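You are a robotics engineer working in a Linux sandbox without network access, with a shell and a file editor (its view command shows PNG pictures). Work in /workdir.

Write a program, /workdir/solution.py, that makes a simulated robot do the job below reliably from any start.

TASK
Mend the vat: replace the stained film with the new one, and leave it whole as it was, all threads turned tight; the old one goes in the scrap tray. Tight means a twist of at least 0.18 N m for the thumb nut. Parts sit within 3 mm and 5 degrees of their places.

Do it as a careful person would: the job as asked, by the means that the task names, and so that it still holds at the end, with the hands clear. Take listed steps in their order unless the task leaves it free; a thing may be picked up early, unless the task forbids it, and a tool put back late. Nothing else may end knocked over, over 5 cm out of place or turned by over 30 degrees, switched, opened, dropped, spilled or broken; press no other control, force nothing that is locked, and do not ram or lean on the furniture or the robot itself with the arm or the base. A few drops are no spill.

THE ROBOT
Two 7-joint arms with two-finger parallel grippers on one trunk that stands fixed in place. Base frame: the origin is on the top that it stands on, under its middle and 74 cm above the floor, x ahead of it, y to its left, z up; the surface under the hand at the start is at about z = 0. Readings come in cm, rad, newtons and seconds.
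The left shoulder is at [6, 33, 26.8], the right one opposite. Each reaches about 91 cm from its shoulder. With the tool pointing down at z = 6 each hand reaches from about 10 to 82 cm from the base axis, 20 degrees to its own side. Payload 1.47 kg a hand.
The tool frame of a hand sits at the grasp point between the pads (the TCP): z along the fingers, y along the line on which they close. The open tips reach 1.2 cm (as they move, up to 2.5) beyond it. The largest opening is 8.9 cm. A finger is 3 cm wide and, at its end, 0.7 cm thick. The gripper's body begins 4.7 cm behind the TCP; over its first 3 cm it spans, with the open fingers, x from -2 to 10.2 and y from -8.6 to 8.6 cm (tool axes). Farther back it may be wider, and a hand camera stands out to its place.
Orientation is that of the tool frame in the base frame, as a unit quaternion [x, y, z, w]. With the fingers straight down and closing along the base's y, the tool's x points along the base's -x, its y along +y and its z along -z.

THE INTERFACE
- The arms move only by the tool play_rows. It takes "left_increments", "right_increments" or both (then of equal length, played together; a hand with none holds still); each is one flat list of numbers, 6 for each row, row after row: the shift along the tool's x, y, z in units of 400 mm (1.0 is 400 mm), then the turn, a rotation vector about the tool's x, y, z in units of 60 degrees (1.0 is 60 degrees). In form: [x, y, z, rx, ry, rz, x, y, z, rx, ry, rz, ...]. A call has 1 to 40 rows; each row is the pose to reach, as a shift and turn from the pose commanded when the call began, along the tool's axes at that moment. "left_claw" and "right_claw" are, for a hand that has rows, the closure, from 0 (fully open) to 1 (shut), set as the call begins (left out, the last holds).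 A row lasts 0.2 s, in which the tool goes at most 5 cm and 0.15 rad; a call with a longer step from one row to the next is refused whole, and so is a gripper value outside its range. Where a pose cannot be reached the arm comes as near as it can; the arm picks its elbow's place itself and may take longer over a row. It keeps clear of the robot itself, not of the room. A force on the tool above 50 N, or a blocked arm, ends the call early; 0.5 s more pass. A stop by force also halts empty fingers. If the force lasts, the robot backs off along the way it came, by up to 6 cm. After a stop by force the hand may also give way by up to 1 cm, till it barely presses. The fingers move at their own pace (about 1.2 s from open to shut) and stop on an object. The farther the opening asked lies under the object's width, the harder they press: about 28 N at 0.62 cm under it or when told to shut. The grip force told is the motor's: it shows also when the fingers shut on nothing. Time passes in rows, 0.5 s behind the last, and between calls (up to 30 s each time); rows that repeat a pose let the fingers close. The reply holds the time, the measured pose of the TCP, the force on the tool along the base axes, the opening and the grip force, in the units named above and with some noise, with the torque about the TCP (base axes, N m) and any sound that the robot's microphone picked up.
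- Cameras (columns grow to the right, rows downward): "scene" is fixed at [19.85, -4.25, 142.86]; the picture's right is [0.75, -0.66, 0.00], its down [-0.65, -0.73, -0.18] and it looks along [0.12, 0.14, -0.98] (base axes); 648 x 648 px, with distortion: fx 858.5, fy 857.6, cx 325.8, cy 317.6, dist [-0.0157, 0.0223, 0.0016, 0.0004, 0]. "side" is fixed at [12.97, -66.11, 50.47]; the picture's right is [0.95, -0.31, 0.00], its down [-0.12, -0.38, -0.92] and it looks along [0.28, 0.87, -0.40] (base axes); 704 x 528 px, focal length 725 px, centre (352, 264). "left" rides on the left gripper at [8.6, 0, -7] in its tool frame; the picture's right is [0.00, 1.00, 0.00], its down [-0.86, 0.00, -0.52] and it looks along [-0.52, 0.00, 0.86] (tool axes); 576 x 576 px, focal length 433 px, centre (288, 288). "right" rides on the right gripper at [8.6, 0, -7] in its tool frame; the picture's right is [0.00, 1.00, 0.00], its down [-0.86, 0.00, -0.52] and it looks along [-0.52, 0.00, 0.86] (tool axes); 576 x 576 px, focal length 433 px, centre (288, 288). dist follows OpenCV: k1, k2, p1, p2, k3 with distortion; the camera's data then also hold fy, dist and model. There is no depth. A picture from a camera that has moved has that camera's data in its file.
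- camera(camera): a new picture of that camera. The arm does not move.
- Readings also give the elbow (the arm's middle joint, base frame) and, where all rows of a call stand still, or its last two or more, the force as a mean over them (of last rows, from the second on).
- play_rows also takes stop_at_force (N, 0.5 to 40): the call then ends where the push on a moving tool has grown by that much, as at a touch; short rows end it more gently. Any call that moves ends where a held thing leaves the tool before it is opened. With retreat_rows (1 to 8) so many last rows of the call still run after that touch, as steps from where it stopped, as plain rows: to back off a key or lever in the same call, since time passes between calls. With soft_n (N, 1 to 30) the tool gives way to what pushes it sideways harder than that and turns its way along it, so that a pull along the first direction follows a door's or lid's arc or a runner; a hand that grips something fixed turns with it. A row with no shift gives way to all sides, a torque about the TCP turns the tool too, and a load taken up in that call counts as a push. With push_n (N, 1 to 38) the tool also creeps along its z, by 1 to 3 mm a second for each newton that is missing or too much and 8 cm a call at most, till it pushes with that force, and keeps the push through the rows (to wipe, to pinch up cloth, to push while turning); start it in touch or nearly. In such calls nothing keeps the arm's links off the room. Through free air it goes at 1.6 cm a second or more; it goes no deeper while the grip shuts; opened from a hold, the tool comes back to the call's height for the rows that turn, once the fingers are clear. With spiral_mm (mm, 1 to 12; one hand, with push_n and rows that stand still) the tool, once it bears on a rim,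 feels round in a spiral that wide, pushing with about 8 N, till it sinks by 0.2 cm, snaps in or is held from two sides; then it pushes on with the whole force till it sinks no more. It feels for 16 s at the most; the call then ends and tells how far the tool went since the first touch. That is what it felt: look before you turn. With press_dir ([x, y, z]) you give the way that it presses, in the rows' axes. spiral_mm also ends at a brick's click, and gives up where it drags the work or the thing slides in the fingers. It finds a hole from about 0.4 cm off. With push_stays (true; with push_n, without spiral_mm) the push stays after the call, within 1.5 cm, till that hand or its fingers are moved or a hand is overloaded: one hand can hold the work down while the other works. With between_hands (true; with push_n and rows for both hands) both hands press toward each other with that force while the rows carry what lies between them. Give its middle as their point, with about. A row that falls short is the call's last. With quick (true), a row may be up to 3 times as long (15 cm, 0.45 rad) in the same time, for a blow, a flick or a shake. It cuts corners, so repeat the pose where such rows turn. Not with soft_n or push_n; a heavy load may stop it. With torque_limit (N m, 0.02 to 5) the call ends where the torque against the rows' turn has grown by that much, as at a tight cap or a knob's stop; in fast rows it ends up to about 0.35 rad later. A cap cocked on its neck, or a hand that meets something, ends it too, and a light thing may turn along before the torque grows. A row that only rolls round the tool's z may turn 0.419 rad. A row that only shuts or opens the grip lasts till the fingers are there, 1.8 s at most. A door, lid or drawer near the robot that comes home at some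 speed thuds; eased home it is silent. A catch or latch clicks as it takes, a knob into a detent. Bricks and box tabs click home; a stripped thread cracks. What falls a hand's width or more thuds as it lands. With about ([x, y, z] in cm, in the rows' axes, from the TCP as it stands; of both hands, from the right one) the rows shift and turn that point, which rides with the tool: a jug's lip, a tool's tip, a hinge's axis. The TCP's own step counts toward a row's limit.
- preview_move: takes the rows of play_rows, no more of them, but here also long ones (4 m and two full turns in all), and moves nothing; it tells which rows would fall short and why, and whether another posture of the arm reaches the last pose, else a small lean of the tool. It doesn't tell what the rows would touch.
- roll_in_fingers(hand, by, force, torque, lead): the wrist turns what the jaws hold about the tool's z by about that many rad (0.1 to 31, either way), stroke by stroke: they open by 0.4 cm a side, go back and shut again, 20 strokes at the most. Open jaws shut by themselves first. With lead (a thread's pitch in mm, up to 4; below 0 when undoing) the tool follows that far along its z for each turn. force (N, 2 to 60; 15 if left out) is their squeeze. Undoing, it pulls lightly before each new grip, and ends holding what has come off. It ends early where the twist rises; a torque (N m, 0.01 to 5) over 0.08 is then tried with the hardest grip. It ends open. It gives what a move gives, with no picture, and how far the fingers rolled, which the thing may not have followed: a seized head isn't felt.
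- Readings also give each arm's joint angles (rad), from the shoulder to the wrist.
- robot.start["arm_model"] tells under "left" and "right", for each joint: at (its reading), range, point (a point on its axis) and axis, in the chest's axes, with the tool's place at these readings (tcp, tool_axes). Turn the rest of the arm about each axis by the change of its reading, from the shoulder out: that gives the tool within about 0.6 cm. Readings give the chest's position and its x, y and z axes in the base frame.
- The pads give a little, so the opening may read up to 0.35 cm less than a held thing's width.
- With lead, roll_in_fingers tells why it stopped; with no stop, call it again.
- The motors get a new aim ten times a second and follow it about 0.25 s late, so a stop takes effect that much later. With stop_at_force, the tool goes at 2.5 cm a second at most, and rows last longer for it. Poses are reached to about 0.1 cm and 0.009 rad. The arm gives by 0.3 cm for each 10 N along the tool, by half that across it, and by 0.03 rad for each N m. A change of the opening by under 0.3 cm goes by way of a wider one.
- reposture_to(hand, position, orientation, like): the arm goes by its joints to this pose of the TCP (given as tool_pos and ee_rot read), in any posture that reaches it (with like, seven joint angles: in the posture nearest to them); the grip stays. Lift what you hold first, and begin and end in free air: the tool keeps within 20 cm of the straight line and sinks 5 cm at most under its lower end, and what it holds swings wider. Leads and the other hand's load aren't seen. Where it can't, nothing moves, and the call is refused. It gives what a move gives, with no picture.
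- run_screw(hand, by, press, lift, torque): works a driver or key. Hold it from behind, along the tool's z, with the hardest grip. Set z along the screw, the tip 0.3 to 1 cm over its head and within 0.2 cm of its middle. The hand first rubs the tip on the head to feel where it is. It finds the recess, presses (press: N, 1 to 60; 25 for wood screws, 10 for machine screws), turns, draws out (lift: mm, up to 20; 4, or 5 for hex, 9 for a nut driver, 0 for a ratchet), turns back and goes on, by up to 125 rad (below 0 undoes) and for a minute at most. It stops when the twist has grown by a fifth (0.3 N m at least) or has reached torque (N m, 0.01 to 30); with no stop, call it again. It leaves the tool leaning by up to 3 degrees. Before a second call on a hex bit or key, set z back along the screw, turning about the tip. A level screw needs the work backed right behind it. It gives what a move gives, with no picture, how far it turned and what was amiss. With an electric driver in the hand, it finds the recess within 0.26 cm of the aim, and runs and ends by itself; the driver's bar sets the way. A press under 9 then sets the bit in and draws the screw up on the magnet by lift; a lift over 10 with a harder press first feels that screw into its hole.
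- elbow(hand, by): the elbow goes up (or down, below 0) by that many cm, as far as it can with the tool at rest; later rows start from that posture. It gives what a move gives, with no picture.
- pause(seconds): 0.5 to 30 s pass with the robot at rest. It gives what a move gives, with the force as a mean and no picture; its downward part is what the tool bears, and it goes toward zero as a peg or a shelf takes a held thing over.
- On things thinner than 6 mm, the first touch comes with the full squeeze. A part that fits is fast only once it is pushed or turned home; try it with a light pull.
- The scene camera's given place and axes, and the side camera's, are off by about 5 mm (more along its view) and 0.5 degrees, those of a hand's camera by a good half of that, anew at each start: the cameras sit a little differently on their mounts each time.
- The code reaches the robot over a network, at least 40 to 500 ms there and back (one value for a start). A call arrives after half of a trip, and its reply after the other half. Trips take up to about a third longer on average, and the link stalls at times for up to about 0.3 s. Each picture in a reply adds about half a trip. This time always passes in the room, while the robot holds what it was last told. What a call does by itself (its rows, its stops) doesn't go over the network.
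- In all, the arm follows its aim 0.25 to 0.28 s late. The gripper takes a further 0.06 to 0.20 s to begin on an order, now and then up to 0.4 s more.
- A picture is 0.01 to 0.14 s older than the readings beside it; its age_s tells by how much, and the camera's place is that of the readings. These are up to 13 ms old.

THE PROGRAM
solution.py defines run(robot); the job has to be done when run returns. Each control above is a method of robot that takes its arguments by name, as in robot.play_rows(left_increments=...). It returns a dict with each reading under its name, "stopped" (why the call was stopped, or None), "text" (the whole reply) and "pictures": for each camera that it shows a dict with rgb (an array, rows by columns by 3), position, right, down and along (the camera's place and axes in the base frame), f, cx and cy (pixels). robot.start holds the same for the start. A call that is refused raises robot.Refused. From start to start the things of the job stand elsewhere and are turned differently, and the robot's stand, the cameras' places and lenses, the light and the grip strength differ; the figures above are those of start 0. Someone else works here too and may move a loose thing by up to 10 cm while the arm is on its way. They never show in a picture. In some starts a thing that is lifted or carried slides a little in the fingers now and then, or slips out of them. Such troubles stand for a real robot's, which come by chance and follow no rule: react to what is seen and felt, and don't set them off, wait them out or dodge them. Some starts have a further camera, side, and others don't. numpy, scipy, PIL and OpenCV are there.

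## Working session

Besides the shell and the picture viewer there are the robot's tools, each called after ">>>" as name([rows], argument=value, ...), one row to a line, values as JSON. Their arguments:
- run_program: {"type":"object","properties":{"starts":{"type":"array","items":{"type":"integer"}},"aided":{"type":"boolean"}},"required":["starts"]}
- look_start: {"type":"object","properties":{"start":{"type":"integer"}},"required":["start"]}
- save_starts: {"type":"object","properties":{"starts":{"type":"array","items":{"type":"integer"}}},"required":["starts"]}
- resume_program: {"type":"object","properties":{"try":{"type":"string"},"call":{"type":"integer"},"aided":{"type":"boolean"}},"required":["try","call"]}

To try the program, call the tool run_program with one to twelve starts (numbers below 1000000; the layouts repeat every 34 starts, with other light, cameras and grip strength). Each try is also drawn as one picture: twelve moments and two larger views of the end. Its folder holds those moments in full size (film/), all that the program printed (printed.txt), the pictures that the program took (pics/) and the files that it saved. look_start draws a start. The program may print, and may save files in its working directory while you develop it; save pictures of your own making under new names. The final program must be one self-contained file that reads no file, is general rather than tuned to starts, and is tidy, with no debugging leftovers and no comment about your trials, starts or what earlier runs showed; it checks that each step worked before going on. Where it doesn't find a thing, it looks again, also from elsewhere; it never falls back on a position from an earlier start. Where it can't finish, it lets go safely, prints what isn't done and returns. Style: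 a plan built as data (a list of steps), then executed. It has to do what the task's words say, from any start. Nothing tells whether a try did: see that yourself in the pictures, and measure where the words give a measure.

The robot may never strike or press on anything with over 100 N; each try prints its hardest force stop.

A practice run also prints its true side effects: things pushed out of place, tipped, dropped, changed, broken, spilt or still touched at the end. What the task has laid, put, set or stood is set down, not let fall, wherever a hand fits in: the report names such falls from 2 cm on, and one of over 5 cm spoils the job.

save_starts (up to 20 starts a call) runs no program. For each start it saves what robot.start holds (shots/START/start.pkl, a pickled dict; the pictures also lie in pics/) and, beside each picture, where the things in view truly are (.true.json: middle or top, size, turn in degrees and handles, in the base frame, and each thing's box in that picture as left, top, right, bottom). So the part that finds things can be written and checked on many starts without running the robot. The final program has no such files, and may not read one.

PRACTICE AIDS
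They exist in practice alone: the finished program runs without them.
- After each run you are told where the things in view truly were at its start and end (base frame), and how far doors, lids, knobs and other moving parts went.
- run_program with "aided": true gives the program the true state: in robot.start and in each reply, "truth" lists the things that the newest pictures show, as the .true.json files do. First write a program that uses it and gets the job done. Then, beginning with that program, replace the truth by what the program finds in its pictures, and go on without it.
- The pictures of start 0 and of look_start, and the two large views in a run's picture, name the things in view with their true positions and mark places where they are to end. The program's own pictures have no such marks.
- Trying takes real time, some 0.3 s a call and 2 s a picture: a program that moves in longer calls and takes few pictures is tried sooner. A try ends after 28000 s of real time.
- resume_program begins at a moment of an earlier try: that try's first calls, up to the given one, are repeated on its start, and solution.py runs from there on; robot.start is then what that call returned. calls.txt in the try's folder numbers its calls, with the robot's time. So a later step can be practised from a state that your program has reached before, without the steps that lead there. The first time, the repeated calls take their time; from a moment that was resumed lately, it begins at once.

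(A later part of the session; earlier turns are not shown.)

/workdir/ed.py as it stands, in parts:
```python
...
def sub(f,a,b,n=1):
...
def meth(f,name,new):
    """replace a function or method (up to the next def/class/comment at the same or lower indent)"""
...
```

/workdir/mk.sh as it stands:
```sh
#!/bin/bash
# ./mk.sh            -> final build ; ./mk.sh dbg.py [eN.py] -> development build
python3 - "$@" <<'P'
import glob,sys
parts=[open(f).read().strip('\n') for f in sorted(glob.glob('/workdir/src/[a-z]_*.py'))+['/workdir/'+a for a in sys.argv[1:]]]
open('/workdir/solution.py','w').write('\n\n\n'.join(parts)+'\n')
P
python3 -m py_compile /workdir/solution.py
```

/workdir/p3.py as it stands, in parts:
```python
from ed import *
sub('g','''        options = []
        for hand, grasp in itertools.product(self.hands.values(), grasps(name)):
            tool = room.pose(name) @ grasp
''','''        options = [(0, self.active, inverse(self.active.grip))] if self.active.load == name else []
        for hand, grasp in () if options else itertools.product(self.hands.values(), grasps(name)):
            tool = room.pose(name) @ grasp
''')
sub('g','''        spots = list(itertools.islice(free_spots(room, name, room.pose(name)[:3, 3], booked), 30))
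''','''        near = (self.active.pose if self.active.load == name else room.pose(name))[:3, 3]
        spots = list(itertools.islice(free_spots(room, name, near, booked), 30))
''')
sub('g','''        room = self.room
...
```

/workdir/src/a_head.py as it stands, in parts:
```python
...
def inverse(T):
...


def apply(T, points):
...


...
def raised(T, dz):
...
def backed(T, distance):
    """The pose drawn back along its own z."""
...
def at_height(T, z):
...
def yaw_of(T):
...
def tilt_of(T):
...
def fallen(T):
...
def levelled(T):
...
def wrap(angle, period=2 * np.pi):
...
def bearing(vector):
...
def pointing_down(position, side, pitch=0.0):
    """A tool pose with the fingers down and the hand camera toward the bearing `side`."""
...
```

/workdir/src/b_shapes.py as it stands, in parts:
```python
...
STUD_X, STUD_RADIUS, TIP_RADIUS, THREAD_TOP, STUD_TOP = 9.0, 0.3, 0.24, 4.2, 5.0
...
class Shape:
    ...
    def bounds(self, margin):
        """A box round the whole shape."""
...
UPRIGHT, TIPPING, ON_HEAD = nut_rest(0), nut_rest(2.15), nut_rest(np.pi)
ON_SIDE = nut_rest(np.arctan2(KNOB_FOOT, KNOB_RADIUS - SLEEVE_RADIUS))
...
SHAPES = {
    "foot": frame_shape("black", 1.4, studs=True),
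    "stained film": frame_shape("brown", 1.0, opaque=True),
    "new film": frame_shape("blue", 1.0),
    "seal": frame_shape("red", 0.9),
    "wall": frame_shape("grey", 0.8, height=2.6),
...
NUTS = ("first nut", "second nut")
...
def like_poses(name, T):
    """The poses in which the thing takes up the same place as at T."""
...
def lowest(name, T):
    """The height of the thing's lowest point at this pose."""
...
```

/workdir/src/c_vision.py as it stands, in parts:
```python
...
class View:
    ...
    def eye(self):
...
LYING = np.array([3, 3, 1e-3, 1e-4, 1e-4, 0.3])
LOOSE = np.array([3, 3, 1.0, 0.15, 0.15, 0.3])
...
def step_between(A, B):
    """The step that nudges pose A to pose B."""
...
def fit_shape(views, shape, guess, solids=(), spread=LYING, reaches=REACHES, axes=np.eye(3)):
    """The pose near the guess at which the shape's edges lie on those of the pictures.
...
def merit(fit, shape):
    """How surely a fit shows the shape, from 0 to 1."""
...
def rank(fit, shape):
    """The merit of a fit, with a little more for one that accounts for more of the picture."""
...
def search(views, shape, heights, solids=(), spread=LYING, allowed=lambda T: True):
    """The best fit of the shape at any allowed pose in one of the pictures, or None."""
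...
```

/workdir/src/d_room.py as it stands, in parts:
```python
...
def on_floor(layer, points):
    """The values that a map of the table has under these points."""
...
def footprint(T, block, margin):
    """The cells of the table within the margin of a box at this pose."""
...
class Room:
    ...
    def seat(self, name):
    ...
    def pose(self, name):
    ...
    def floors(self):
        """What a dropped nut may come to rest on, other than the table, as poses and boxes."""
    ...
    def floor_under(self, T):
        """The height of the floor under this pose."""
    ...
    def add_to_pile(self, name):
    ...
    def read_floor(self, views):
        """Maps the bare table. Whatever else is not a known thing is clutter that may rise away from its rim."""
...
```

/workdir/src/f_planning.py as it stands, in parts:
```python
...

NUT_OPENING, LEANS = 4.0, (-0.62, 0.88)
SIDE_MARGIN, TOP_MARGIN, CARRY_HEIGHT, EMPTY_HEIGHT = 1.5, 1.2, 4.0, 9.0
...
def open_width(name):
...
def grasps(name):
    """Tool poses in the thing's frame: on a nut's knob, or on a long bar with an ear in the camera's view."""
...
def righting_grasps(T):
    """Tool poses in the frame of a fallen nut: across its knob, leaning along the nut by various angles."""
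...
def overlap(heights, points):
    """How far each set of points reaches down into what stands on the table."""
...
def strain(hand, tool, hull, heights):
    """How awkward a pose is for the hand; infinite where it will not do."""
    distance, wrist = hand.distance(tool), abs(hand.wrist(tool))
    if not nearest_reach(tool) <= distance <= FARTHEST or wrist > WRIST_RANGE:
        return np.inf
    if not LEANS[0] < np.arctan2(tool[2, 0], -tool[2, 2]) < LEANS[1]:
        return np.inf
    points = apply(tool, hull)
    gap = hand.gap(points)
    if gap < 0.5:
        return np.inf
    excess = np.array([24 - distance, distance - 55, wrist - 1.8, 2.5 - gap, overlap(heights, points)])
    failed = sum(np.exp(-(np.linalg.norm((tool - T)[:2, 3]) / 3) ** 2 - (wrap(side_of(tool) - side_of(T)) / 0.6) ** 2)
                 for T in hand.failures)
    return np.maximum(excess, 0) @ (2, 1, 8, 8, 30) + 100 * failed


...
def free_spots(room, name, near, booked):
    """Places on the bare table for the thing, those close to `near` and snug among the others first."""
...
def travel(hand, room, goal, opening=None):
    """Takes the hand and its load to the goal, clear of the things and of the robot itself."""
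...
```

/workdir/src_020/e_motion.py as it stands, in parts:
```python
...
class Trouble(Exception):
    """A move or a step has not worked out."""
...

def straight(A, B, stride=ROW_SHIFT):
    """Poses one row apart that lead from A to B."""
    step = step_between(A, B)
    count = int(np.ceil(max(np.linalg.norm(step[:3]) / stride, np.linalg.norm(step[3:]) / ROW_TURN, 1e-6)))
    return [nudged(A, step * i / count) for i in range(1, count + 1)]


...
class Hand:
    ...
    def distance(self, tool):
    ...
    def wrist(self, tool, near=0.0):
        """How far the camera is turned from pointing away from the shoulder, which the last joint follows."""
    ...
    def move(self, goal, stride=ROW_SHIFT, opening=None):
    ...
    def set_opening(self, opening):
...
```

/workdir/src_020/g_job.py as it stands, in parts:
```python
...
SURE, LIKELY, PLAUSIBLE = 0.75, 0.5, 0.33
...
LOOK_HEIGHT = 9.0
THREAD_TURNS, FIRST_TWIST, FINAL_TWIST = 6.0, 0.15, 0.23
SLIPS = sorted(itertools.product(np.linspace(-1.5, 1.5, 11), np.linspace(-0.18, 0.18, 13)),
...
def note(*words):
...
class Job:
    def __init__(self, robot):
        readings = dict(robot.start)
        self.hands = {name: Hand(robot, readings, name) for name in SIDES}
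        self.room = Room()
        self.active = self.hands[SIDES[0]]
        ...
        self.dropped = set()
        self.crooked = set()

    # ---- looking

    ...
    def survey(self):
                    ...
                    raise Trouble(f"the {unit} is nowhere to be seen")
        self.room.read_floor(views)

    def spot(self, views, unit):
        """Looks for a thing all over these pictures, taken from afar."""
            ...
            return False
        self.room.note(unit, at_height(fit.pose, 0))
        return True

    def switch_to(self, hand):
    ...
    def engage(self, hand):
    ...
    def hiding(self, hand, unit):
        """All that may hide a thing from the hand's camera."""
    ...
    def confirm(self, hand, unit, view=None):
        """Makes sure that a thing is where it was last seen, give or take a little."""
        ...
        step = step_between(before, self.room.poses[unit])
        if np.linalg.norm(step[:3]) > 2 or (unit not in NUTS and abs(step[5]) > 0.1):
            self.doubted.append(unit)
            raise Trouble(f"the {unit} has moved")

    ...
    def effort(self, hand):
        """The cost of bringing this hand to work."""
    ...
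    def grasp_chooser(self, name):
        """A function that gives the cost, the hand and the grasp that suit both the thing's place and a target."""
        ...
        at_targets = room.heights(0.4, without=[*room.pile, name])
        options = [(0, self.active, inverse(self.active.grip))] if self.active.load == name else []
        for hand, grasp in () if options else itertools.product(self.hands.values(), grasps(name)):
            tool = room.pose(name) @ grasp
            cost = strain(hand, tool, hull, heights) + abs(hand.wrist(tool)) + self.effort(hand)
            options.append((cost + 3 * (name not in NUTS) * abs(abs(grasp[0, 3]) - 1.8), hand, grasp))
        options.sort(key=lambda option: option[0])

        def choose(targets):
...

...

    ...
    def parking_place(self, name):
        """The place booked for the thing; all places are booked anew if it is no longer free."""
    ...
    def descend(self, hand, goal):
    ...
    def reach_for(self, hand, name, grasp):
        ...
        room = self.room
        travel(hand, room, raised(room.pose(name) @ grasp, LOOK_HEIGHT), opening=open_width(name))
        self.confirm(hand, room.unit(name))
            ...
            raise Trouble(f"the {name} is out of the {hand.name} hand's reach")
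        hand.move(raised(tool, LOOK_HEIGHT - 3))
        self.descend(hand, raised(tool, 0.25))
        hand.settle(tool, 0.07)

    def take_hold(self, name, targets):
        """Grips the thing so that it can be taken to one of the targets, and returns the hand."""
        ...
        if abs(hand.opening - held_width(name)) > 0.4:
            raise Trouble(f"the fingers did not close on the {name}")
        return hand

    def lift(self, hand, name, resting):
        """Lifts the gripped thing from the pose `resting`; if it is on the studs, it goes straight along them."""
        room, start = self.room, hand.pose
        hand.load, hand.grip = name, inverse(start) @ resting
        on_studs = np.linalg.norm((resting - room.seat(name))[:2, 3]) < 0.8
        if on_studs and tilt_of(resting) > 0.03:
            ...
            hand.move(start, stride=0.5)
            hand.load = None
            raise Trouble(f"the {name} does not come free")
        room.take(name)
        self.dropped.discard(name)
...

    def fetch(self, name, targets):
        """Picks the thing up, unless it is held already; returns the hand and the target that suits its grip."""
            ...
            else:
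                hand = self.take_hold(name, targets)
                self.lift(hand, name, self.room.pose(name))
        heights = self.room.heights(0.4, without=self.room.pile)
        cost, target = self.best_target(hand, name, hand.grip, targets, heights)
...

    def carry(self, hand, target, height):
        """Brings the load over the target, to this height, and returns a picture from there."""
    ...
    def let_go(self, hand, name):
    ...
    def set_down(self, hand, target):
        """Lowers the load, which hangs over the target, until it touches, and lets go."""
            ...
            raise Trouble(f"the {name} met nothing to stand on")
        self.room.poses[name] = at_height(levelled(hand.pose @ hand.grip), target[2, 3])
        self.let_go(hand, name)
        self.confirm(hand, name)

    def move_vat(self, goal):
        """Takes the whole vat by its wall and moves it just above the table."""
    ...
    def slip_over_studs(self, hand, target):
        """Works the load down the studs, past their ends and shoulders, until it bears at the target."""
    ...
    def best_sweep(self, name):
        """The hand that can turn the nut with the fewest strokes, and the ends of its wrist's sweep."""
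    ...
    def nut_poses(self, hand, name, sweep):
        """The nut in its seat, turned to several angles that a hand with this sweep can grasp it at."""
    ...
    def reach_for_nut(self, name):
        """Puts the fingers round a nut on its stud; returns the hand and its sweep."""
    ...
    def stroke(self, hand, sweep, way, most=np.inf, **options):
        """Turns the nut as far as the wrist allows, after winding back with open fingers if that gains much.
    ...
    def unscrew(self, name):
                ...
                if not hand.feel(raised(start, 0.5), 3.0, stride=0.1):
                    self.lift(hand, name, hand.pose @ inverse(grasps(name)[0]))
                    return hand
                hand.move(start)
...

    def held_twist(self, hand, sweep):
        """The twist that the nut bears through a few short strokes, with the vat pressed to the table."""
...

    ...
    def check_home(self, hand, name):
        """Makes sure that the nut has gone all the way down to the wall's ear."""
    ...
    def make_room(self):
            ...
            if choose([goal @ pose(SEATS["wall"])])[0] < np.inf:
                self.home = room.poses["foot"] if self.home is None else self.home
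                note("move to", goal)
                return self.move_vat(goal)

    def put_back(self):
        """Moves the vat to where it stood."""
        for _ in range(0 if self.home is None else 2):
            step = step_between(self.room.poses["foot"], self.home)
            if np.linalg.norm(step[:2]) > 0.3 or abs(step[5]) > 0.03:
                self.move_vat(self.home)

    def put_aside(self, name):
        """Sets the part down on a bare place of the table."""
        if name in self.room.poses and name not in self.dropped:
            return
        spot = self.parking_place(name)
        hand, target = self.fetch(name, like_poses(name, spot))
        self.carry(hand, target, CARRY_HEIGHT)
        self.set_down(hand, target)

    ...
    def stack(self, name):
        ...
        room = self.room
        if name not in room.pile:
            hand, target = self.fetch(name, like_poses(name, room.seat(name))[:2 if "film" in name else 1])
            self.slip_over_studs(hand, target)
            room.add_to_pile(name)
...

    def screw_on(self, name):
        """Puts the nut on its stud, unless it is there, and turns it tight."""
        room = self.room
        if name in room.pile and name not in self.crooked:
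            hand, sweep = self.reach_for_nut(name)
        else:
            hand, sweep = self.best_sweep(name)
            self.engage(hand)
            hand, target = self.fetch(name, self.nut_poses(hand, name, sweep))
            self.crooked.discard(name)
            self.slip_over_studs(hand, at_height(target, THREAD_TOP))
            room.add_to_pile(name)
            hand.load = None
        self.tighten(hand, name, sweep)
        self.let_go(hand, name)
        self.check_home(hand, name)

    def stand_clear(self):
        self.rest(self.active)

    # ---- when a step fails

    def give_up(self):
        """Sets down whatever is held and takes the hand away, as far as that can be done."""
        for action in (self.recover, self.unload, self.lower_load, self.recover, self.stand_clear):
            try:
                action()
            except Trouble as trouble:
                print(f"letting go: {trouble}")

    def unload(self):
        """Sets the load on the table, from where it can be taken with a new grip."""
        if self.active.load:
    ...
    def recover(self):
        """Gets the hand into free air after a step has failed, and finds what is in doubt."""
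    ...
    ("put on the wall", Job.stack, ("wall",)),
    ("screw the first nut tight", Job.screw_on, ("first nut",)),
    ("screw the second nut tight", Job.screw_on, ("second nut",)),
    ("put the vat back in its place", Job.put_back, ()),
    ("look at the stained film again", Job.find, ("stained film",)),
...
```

```bash
cd /workdir && cat > p6.py <<'E'
from ed import *
sub('f', '''    excess = np.array([24 - distance, distance - 55, wrist - 1.8, 2.5 - gap, overlap(heights, points)])
''', '''    near, far = sorted([distance, hand.distance(backed(tool, WRIST_LENGTH))])
    excess = np.array([24 - near, far - 55, wrist - 1.8, 2.5 - gap, overlap(heights, points)])
''')
sub('f', "NUT_OPENING, LEANS = 4.0, (-0.62, 0.88)", "NUT_OPENING, WRIST_LENGTH, LEANS = 4.0, 28.0, (-0.62, 0.88)")
sub('g', "THREAD_TURNS, FIRST_TWIST, FINAL_TWIST = 6.0, 0.15, 0.23", "THREAD_TURNS, FREE_TWIST, TIGHT_TWIST = 6.0, 0.15, 0.25")
sub('g', '''        self.crooked = set()
''', '''        self.crooked = set()
        self.threaded = {}
''')
sub('g', '''        self.room.read_floor(views)
''', '''        self.room.read_floor(views)
        self.home = self.room.poses["foot"]
''')
sub('g', '''        self.room.note(unit, at_height(fit.pose, 0))
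        return True
''', '''        self.room.note(unit, raised(fit.pose, -lowest(unit, fit.pose)) if fallen(fit.pose) else at_height(fit.pose, 0))
        return True
''')
meth('g', 'sight', '''
    def search_near(self, view, unit, solids):
        """The best fit of a thing that may have been pushed, dropped or tipped over near its last place."""
        room, known = self.room, self.room.poses[unit]
        twins = [room.pose(name)[:2, 3] for name in room.resting([unit]) if name in NUTS]

        def allowed(T):
            if np.linalg.norm((T - known)[:2, 3]) > 15:
                return False
            if unit not in NUTS:
                return abs(wrap(yaw_of(T) - yaw_of(known), np.pi)) < 0.9
            taken = any(np.linalg.norm(T[:2, 3] - twin) < 2 for twin in twins)
            return not taken and abs(lowest(unit, T) - room.floor_under(T)) < 0.2

        if unit in NUTS:
            heights = {0, *(round(room.floor_under(floor), 1) for floor, _ in room.floors())}
            return search([view], room.shape(unit), heights, solids, LYING, allowed)
        spread, heights = (LOOSE, [0, 2, 4]) if unit in self.dropped else (LYING, [known[2, 3]])
        return search([view], room.shape(unit), heights, solids, spread, allowed)

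    def sight(self, hand, view, unit):
        """Brings the pose of a thing up to date from a picture and tells whether it showed."""
        shape, solids = self.room.shape(unit), self.hiding(hand, unit)
        spread = LOOSE if unit in self.dropped and unit not in NUTS else LYING
        fit = fit_shape([view], shape, self.room.poses[unit], solids, spread)
        shown = merit(fit, shape) > PLAUSIBLE and fit.matched > 0.55
        note("sight", unit, fit)
        if merit(fit, shape) < SURE or unit in NUTS:
            other = self.search_near(view, unit, solids)
            note("  search", other)
            if other and merit(other, shape) > LIKELY and rank(other, shape) > shown * rank(fit, shape) + 0.05:
                fit, shown = other, True
        if shown:
            self.room.note(unit, fit.pose)
        return shown
''')
sub('g', '''        if np.linalg.norm(step[:3]) > 2 or (unit not in NUTS and abs(step[5]) > 0.1):
''', '''        if np.linalg.norm(step[:3]) > 2 or (np.linalg.norm(step[3:]) > 0.5 if unit in NUTS else abs(step[5]) > 0.1):
''')
sub('g', '''        options = [(0, self.active, inverse(self.active.grip))] if self.active.load == name else []
        for hand, grasp in () if options else itertools.product(self.hands.values(), grasps(name)):
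            tool = room.pose(name) @ grasp
            cost = strain(hand, tool, hull, heights) + abs(hand.wrist(tool)) + self.effort(hand)
            options.append((cost + 3 * (name not in NUTS) * abs(abs(grasp[0, 3]) - 1.8), hand, grasp))
        options.sort(key=lambda option: option[0])
''', '''        options = []
        if self.active.load == name:
            options.append((0, self.active, inverse(self.active.grip)))
        else:
            T = room.pose(name)
            for hand, grasp in itertools.product(self.hands.values(), righting_grasps(T) if fallen(T) else grasps(name)):
                cost = strain(hand, T @ grasp, hull, heights) + abs(hand.wrist(T @ grasp)) + self.effort(hand)
                off_centre = abs(grasp[0, 3]) * fallen(T) if name in NUTS else 3 * abs(abs(grasp[0, 3]) - 1.8)
                options.append((cost + off_centre, hand, grasp))
        options.sort(key=lambda option: option[0])
''')
sub('g', "off_centre = abs(grasp[0, 3]) * fallen(T) if name in NUTS else 3 * abs(abs(grasp[0, 3]) - 1.8)", "off_centre = 8 * tilt_of(T @ grasp @ ON_HEAD) if name in NUTS else 3 * abs(abs(grasp[0, 3]) - 1.8)")
sub('g', "off_centre = 8 * tilt_of(T @ grasp @ ON_HEAD) if name in NUTS else 3 * abs(abs(grasp[0, 3]) - 1.8)\n                options.append((cost + off_centre, hand, grasp))",
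    "cost += 8 * abs(pitch_of(T @ grasp)) if name in NUTS else 3 * abs(abs(grasp[0, 3]) - 1.8)\n                options.append((cost, hand, grasp))")
sub('f', "np.arctan2(tool[2, 0], -tool[2, 2])", "pitch_of(tool)")
sub('e', '''def straight(A, B''', '''def pitch_of(tool):
    """How far the tool leans from pointing down, counted the way that raises the hand camera."""
    return float(np.arctan2(tool[2, 0], -tool[2, 2]))


def straight(A, B''')
sub('g', "travel(hand, room, raised(room.pose(name) @ grasp, LOOK_HEIGHT), opening=open_width(name))", "travel(hand, room, backed(room.pose(name) @ grasp, LOOK_HEIGHT), opening=open_width(name))")
sub('g', '''        hand.move(raised(tool, LOOK_HEIGHT - 3))
        self.descend(hand, raised(tool, 0.25))
''', '''        hand.move(backed(tool, LOOK_HEIGHT - 3))
        self.descend(hand, raised(tool, 0.25))
''')
sub('g', '''            raise Trouble(f"the fingers did not close on the {name}")
        return hand
''', '''            raise Trouble(f"the fingers did not close on the {name}")
        hand.grip = inverse(grasp if name in NUTS else hand.pose) @ (np.eye(4) if name in NUTS else self.room.pose(name))
        return hand
''')
sub('g', "hand.grip = inverse(grasp if name in NUTS else hand.pose) @ (np.eye(4) if name in NUTS else self.room.pose(name))", "hand.grip = inverse(grasp) if name in NUTS else inverse(hand.pose) @ self.room.pose(name)")
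sub('g', '''    def lift(self, hand, name, resting):
        """Lifts the gripped thing from the pose `resting`; if it is on the studs, it goes straight along them."""
        room, start = self.room, hand.pose
        hand.load, hand.grip = name, inverse(start) @ resting
''', '''    def lift(self, hand, name):
        """Lifts the gripped thing; if it is on the studs, it goes straight along them."""
        room, start, resting = self.room, hand.pose, hand.pose @ hand.grip
        hand.load = name
''')
sub('g', '''                hand = self.take_hold(name, targets)
                self.lift(hand, name, self.room.pose(name))
''', '''                hand = self.take_hold(name, targets)
                self.lift(hand, name)
''')
sub('g', '''                    self.lift(hand, name, hand.pose @ inverse(grasps(name)[0]))
''', '''                    hand.grip = inverse(grasps(name)[0])
                    self.lift(hand, name)
''')
sub('g', '''        hand.load = None
        hand.move(raised(hand.pose, LOOK_HEIGHT))
''', '''        hand.load = None
        hand.move(backed(hand.pose, LOOK_HEIGHT))
''')
sub('g', '''        self.room.poses[name] = at_height(levelled(hand.pose @ hand.grip), target[2, 3])
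        self.let_go(hand, name)
        self.confirm(hand, name)
''', '''        self.room.poses[name] = target
        self.let_go(hand, name)
        self.confirm(hand, name)

    def transfer(self, name, targets):
        """Takes the thing to the one of these poses on the table that suits the hand best."""
        hand, target = self.fetch(name, targets)
        self.carry(hand, target, CARRY_HEIGHT + target[2, 3])
        self.set_down(hand, target)

    def stand_up(self, name):
        """Gets a fallen nut upright on the bare table, by way of lying in the open if one grip will not do."""
        room = self.room
        for _ in range(4):
            hand = self.active
            if hand.load == name:
                T, askew = hand.pose @ hand.grip, abs(hand.grip[2, 0]) > 0.3 or hand.grip[2, 2] > 0
            else:
                T, askew = room.pose(name), fallen(room.pose(name))
            if not askew:
                return
            booked = {other: spot for other, spot in self.booked.items() if other in room.pile}
            spots = list(itertools.islice(free_spots(room, name, T[:3, 3], booked), 12))[::2]
            choose = self.grasp_chooser(name)
            ways = [[like @ rest for spot in spots for like in like_poses(name, spot)]
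                    for rest in (UPRIGHT, ON_SIDE, TIPPING, ON_HEAD)]
            costs = [choose(targets)[0] + 40 * i for i, targets in enumerate(ways)]
            note("stand up", T, costs)
            self.transfer(name, ways[np.argmin(costs)])
        raise Trouble(f"the {name} does not stay upright")

    def uncover(self, name):
        """Puts aside any nut that lies on a loose frame or leans over it."""
        room = self.room
        for nut in NUTS:
            if name in room.poses and nut in room.poses:
                covered = footprint(room.poses[name], SHAPES[name].bounds(0), 0.3)
                if on_floor(covered, apply(room.poses[nut], SHAPES[nut].hull)).any():
                    self.dropped.add(nut)
                    self.put_aside(nut)
''')
meth('g', 'held_twist', '')
meth('g', 'tighten', '''
    def run_down(self, hand, name, sweep):
        """Turns the nut along the free part of its thread."""
        stops = 0
        while (left := 2 * np.pi * THREAD_TURNS - self.threaded[name]) > 0.1 and stops < 3:
            angle, stopped = self.stroke(hand, sweep, 1, most=left, torque_limit=FREE_TWIST)
            self.threaded[name] += max(angle, 0.05)
            stops += stopped is not None
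''')
sub('g', '''                self.home = room.poses["foot"] if self.home is None else self.home
''', '')
meth('g', 'put_back', '''
    def put_back(self):
        """Moves the vat to where it stood."""
        for _ in range(2):
            step = step_between(self.room.poses["foot"], self.home)
            if np.linalg.norm(step[:2]) > 0.3 or abs(step[5]) > 0.03:
                self.move_vat(self.home)
''')
meth('g', 'put_aside', '''
    def put_aside(self, name):
        """Sets the part down on a bare place of the table."""
        if name in NUTS:
            self.stand_up(name)
        if name not in self.room.poses or name in self.dropped:
            self.transfer(name, like_poses(name, self.parking_place(name)))
''')
sub('g', '''        if name not in room.pile:
            hand, target = self.fetch(name, like_poses(name, room.seat(name))''', '''        if name not in room.pile:
            self.uncover(name)
            hand, target = self.fetch(name, like_poses(name, room.seat(name))''')
meth('g', 'screw_on', '''
    def screw_on(self, name):
        """Puts the nut on its stud, unless it is there, and runs it down to the wall's ear."""
        room = self.room
        if name in room.pile and name not in self.crooked:
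            hand, sweep = self.reach_for_nut(name)
        else:
            self.stand_up(name)
            hand, sweep = self.best_sweep(name)
            self.engage(hand)
            hand, target = self.fetch(name, self.nut_poses(hand, name, sweep))
            self.crooked.discard(name)
            self.slip_over_studs(hand, at_height(target, THREAD_TOP))
            room.add_to_pile(name)
            hand.load, self.threaded[name] = None, 0.0
        self.run_down(hand, name, sweep)
        self.let_go(hand, name)
        self.check_home(hand, name)

    def tighten(self, name):
        """Turns the nut in short strokes until it bears more than enough twist in two of them running."""
        hand, sweep = self.reach_for_nut(name)
        twists = [0.0]
        while len(twists) < 50 and (len(twists) < 3 or np.mean(twists[-2:]) < TIGHT_TWIST):
            self.stroke(hand, sweep, 1, most=0.1 if twists[-1] > FREE_TWIST else 0.2)
            twists.append(hand.twist)
        note("twists", twists)
        self.let_go(hand, name)
        self.confirm(hand, "foot")
        if np.mean(twists[-2:]) < TIGHT_TWIST:
            raise Trouble(f"the {name} does not get tight")
''')
sub('g', '''    ("screw the first nut tight", Job.screw_on, ("first nut",)),
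    ("screw the second nut tight", Job.screw_on, ("second nut",)),
''', '''    ("screw on the first nut", Job.screw_on, ("first nut",)),
    ("screw on the second nut", Job.screw_on, ("second nut",)),
    ("tighten the second nut", Job.tighten, ("second nut",)),
    ("tighten the first nut", Job.tighten, ("first nut",)),
''')
E
python3 p6.py && grep -n "def fetch" -A16 src/g_job.py && cat > e14.py <<'E'
# nuts off, on, tightened; then probe
def tr(h):
    r = h.robot.camera(camera=h.name)
    note('  TRUTH', '; '.join('%s %s y%s' % (t['name'][-4:], t['centre'][:2], t['yaw']) for t in r.get('truth') or [] if t['name'] in ('vat foot', 'vat wall')))
def probe(job, name):
    h, sweep = job.reach_for_nut(name); tw = []
    job.stroke(h, sweep, -1, most=0.05)
    for i in range(10):
        job.stroke(h, sweep, -1, most=0.06); tw.append(h.twist)
    note('LOOSEN', name, tw)
    for i in range(3): job.stroke(h, sweep, 1, most=0.2)
    job.let_go(h, name)
def drop(job, name, where, z, pitch):
    h, _ = job.fetch(name, like_poses(name, where))
    tool = pointing_down((*where[:2, 3], z + 4.8), bearing(where[:3, 3] - h.base) + 1.0, pitch)
    travel(h, job.room, tool)
    h.set_opening(4.5); h.set_opening(1.0)
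    job.recover()
def drops(job, name, k):
    rng = np.random.default_rng(k + int(job.home[0, 3] * 100))
    if k % 3 == 2: where = job.room.poses['foot'] @ pose((rng.uniform(-3, 3), rng.uniform(-1.5, 1.5), 0))
    else: where = list(itertools.islice(free_spots(job.room, name, job.room.poses['foot'][:3, 3] + (10, 0, 0), {}), 12))[rng.integers(12)]
    if job.active.load is None and not fallen(job.room.pose(name)):
        drop(job, name, where, 6.5, rng.uniform(0.2, 0.8))
PLAN = PLAN[:4] + [s for k in range(4) for s in (('drop', drops, (NUTS[k % 2], k)), ('stand', Job.put_aside, (NUTS[k % 2],)))] + PLAN[11:15] + [('probe', probe, (n,)) for n in NUTS[::-1]]
E
./mk.sh dbg.py e14.py
```

```text
335:    def fetch(self, name, targets):
336-        """Picks the thing up, unless it is held already; returns the hand and the target that suits its grip."""
337-        hand = self.active
338-        if hand.load is None:
339-            if name in NUTS and name in self.room.pile:
340-                hand = self.unscrew(name)
341-            else:
342-                hand = self.take_hold(name, targets)
343-                self.lift(hand, name)
344-        heights = self.room.heights(0.4, without=self.room.pile)
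345-        cost, target = self.best_target(hand, name, hand.grip, targets, heights)
346-        if cost == np.inf:
347-            raise Trouble(f"the {hand.name} hand cannot take the {name} to its place")
348-        return hand, target
349-
350-    def carry(self, hand, target, height):
351-        """Brings the load over the target, to this height, and returns a picture from there."""
```

>>> run_program(starts=[1,2,0,9], aided=true)

```text
start 1: the program ran to its end; ended at 355 s after 226 calls; force stops 0; side effects: none; picture: runs/024_start1/film.png
truly, at the start (base frame, cm): vat foot middle [22.6, -10.2, 2.5], turned -124.0 degrees; new film middle [29.3, -40.0, 0.5], turned -4.0 degrees; seal frame middle [22.6, -10.2, 2.2], turned -124.0 degrees; vat wall middle [22.6, -10.2, 4.0], turned -124.0 degrees; thumb nut middle [27.7, -2.8, 5.3], turned -124.0 degrees; thumb nut middle [17.6, -17.6, 5.3], turned -124.0 degrees; stained film middle [22.6, -10.2, 1.4], turned -124.0 degrees; scrap tray top [34.6, 14.5, 0.4], turned 0.0 degrees; vat leaflet middle [53.1, -24.5, 13.3], turned -95.0 degrees; scrap tray middle [34.6, 14.5, 1.3], turned 0.0 degrees
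truly, at the end (base frame, cm): vat foot middle [20.9, -6.1, 2.5], turned -124.0 degrees; new film middle [29.3, -40.0, 0.5], turned -4.0 degrees; seal frame middle [20.9, -6.1, 2.3], turned -124.0 degrees; vat wall middle [20.9, -6.1, 4.0], turned -124.0 degrees; thumb nut middle [37.9, -26.4, 1.4], turned 40.0 degrees; thumb nut middle [33.6, -18.8, 1.2], turned -139.0 degrees; stained film middle [20.9, -6.1, 1.4], turned -124.0 degrees; scrap tray top [34.6, 14.5, 0.4], turned 0.0 degrees; towing post middle [25.6, -55.5, 1.4], turned -86.0 degrees; life raft middle [33.1, -55.5, 1.1], turned -92.0 degrees; bollard middle [25.6, -62.5, 1.0], turned -102.0 degrees; smoke stack middle [33.1, -62.5, 2.0], turned -81.0 degrees; crane post middle [25.6, -69.5, 2.2], turned -101.0 degrees; radar scanner middle [39.4, -54.5, 0.8], turned -93.0 degrees; anchor windlass middle [33.1, -69.5, 1.2], turned -89.0 degrees; crane jib middle [39.7, -62.7, 1.2], turned -92.0 degrees
stand: there is no clear way for the right hand
stand: there is no clear way for the right hand
stand: there is no clear way for the right hand
stand: there is no clear way for the right hand
stand: there is no clear way for the right hand
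stand: there is no clear way for the right hand
stand: there is no clear way for the right hand
stand: there is no clear way for the right hand
Not done: stand; drop; stand; drop; stand; drop; stand; screw on the first nut; screw on the second nut; tighten the second nut; tighten the first nut; probe; probe

start 2: the program ran to its end; ended at 457 s after 292 calls; force stops 0; side effects: none; picture: runs/024_start2/film.png
truly, at the start (base frame, cm): vat foot middle [15.9, -15.1, 2.5], turned -41.0 degrees; new film middle [34.4, -38.8, 0.5], turned 14.0 degrees; seal frame middle [15.9, -15.1, 2.2], turned -41.0 degrees; vat wall middle [15.9, -15.1, 4.0], turned -41.0 degrees; thumb nut middle [9.1, -9.1, 5.3], turned -41.0 degrees; thumb nut middle [22.7, -21.0, 5.3], turned -41.0 degrees; stained film middle [15.9, -15.1, 1.4], turned -41.0 degrees; scrap tray top [34.6, 14.5, 0.4], turned 0.0 degrees; radar scanner middle [39.4, -54.5, 0.8], turned -93.0 degrees; life raft middle [33.1, -55.5, 1.1], turned -92.0 degrees; vat leaflet middle [62.1, -5.9, 13.3], turned -94.0 degrees; deckhouse middle [47.1, -63.0, 1.7], turned -91.0 degrees; smoke stack middle [33.1, -62.5, 2.0], turned -81.0 degrees; crane jib middle [39.7, -62.7, 1.2], turned -92.0 degrees; towing post middle [25.6, -55.5, 1.4], turned -86.0 degrees; scrap tray middle [34.6, 14.5, 1.3], turned 0.0 degrees
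truly, at the end (base frame, cm): vat foot middle [21.9, -20.0, 2.5], turned -40.0 degrees; new film middle [34.4, -38.8, 0.5], turned 14.0 degrees; seal frame middle [21.9, -20.0, 2.3], turned -40.0 degrees; vat wall middle [21.9, -20.0, 4.0], turned -40.0 degrees; thumb nut middle [43.1, -27.0, 1.8], turned -142.0 degrees; thumb nut middle [30.0, 1.9, 1.8], turned 170.0 degrees; stained film middle [21.9, -20.0, 1.4], turned -40.0 degrees; scrap tray top [34.6, 14.5, 0.4], turned 0.0 degrees; vent cap middle [28.3, 52.0, 1.3], turned -90.0 degrees; towing post middle [25.6, -55.5, 1.4], turned -86.0 degrees; life raft middle [33.1, -55.5, 1.1], turned -92.0 degrees; charcoal cartridge middle [36.8, 58.0, 2.9], turned -90.0 degrees; bollard middle [25.6, -62.5, 1.0], turned -102.0 degrees; radar scanner middle [39.4, -54.5, 0.8], turned -93.0 degrees; filter chassis middle [26.8, 73.0, 1.1], turned -90.0 degrees; crane jib middle [39.7, -62.7, 1.2], turned -92.0 degrees
drop: no hand can take the first nut to its place
drop: no hand can take the first nut to its place
drop: no hand can take the first nut to its place
drop: no hand can take the first nut to its place
drop: no hand can take the first nut to its place
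drop: no hand can take the first nut to its place
drop: no hand can take the first nut to its place
drop: no hand can take the first nut to its place
Not done: drop; stand; drop; stand; screw on the first nut; screw on the second nut; tighten the second nut; tighten the first nut; probe; probe

start 0: the program ran to its end; ended at 873 s after 575 calls; force stops 0; side effects: none; picture: runs/024_start0/film.png
truly, at the start (base frame, cm): vat foot middle [15.3, 13.7, 2.5], turned -59.0 degrees; new film middle [36.1, -1.7, 0.5], turned 18.0 degrees; seal frame middle [15.3, 13.7, 2.2], turned -59.0 degrees; vat wall middle [15.3, 13.7, 4.0], turned -59.0 degrees; thumb nut middle [10.7, 21.4, 5.3], turned -59.0 degrees; thumb nut middle [19.9, 5.9, 5.3], turned -59.0 degrees; stained film middle [15.3, 13.7, 1.4], turned -59.0 degrees; scrap tray top [34.6, 44.5, 0.4], turned 0.0 degrees; vat leaflet middle [62.1, 2.9, 13.3], turned -91.0 degrees; scrap tray middle [34.6, 44.5, 1.3], turned 0.0 degrees; radar scanner middle [39.4, -24.5, 0.8], turned -93.0 degrees; life raft middle [33.1, -25.5, 1.1], turned -92.0 degrees
truly, at the end (base frame, cm): vat foot middle [29.1, 23.4, 2.5], turned -89.0 degrees; new film middle [38.0, -7.8, 0.5], turned 35.0 degrees; seal frame middle [29.1, 23.4, 2.3], turned -89.0 degrees; vat wall middle [29.1, 23.4, 4.0], turned -89.0 degrees; thumb nut middle [33.7, 7.5, 1.2], turned 53.0 degrees; thumb nut middle [18.9, 9.0, 1.8], turned -116.0 degrees; stained film middle [29.1, 23.4, 1.4], turned -89.0 degrees; scrap tray top [34.6, 44.5, 0.4], turned 0.0 degrees; tug hull middle [30.1, -64.0, 3.7], turned -90.0 degrees; crane post middle [25.6, -39.5, 2.2], turned -101.0 degrees; scrap tray middle [34.6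, 44.5, 1.3], turned 0.0 degrees; anchor windlass middle [33.1, -39.5, 1.2], turned -89.0 degrees; mast middle [39.6, -41.5, 2.6], turned -88.0 degrees; bollard middle [25.6, -32.5, 1.0], turned -102.0 degrees; smoke stack middle [33.1, -32.5, 2.0], turned -81.0 degrees; crane jib middle [39.7, -32.7, 1.2], turned -92.0 degrees
stand: there is no clear way for the left hand
stand: there is no clear way for the left hand
stand: there is no clear way for the left hand
stand: the first nut does not stay upright
stand: the first nut does not stay upright
stand: the first nut does not stay upright
stand: the first nut does not stay upright
stand: the first nut has left the fingers
Not done: stand; drop; stand; drop; stand; drop; stand; screw on the first nut; screw on the second nut; tighten the second nut; tighten the first nut; probe; probe

start 9: the program ran to its end; ended at 599 s after 426 calls; force stops 0; side effects: none; picture: runs/024_start9/film.png
truly, at the start (base frame, cm): vat foot middle [18.9, -10.9, 2.5], turned -78.0 degrees; new film middle [31.8, -22.1, 0.5], turned 29.0 degrees; seal frame middle [18.9, -10.9, 2.2], turned -78.0 degrees; vat wall middle [18.9, -10.9, 4.0], turned -78.0 degrees; thumb nut middle [17.0, -2.1, 5.3], turned -78.0 degrees; thumb nut middle [20.8, -19.7, 5.3], turned -78.0 degrees; stained film middle [18.9, -10.9, 1.4], turned -78.0 degrees; scrap tray top [34.6, 24.5, 0.4], turned 0.0 degrees; vat leaflet middle [59.7, -8.7, 13.3], turned -88.0 degrees; scrap tray middle [34.6, 24.5, 1.3], turned 0.0 degrees
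truly, at the end (base frame, cm): vat foot middle [22.8, 0.0, 2.5], turned -77.0 degrees; new film middle [32.5, -22.6, 0.5], turned 23.0 degrees; seal frame middle [22.8, 0.0, 2.3], turned -77.0 degrees; vat wall middle [22.8, 0.0, 4.0], turned -77.0 degrees; thumb nut middle [24.6, -4.2, 2.3], turned -58.0 degrees; thumb nut middle [45.1, -14.0, 1.8], turned -138.0 degrees; stained film middle [22.8, 0.0, 1.4], turned -77.0 degrees; scrap tray top [34.6, 24.5, 0.4], turned 0.0 degrees; crane post middle [25.6, -59.5, 2.2], turned -101.0 degrees; bollard middle [25.6, -52.5, 1.0], turned -102.0 degrees; towing post middle [25.6, -45.5, 1.4], turned -86.0 degrees; smoke stack middle [33.1, -52.5, 2.0], turned -81.0 degrees; battery pack middle [18.8, 62.0, 1.1], turned -101.0 degrees; vent cap middle [28.3, 62.0, 1.3], turned -90.0 degrees; life raft middle [33.1, -45.5, 1.1], turned -92.0 degrees; crane jib middle [39.7, -52.7, 1.2], turned -92.0 degrees
stand: the second nut has moved
drop: the first nut is out of the right hand's reach
drop: there is no clear way for the right hand
drop: the first nut is out of the right hand's reach
drop: the first nut is out of the right hand's reach
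stand: the left hand met something on its way down
stand: the left hand met something on its way down
stand: the left hand met something on its way down
stand: the left hand met something on its way down
stand: the left hand met something on its way down
stand: there is no clear way for the left hand
stand: there is no clear way for the left hand
stand: there is no clear way for the left hand
Not done: stand; drop; stand; screw on the first nut; screw on the second nut; tighten the second nut; tighten the first nut; probe; probe
```

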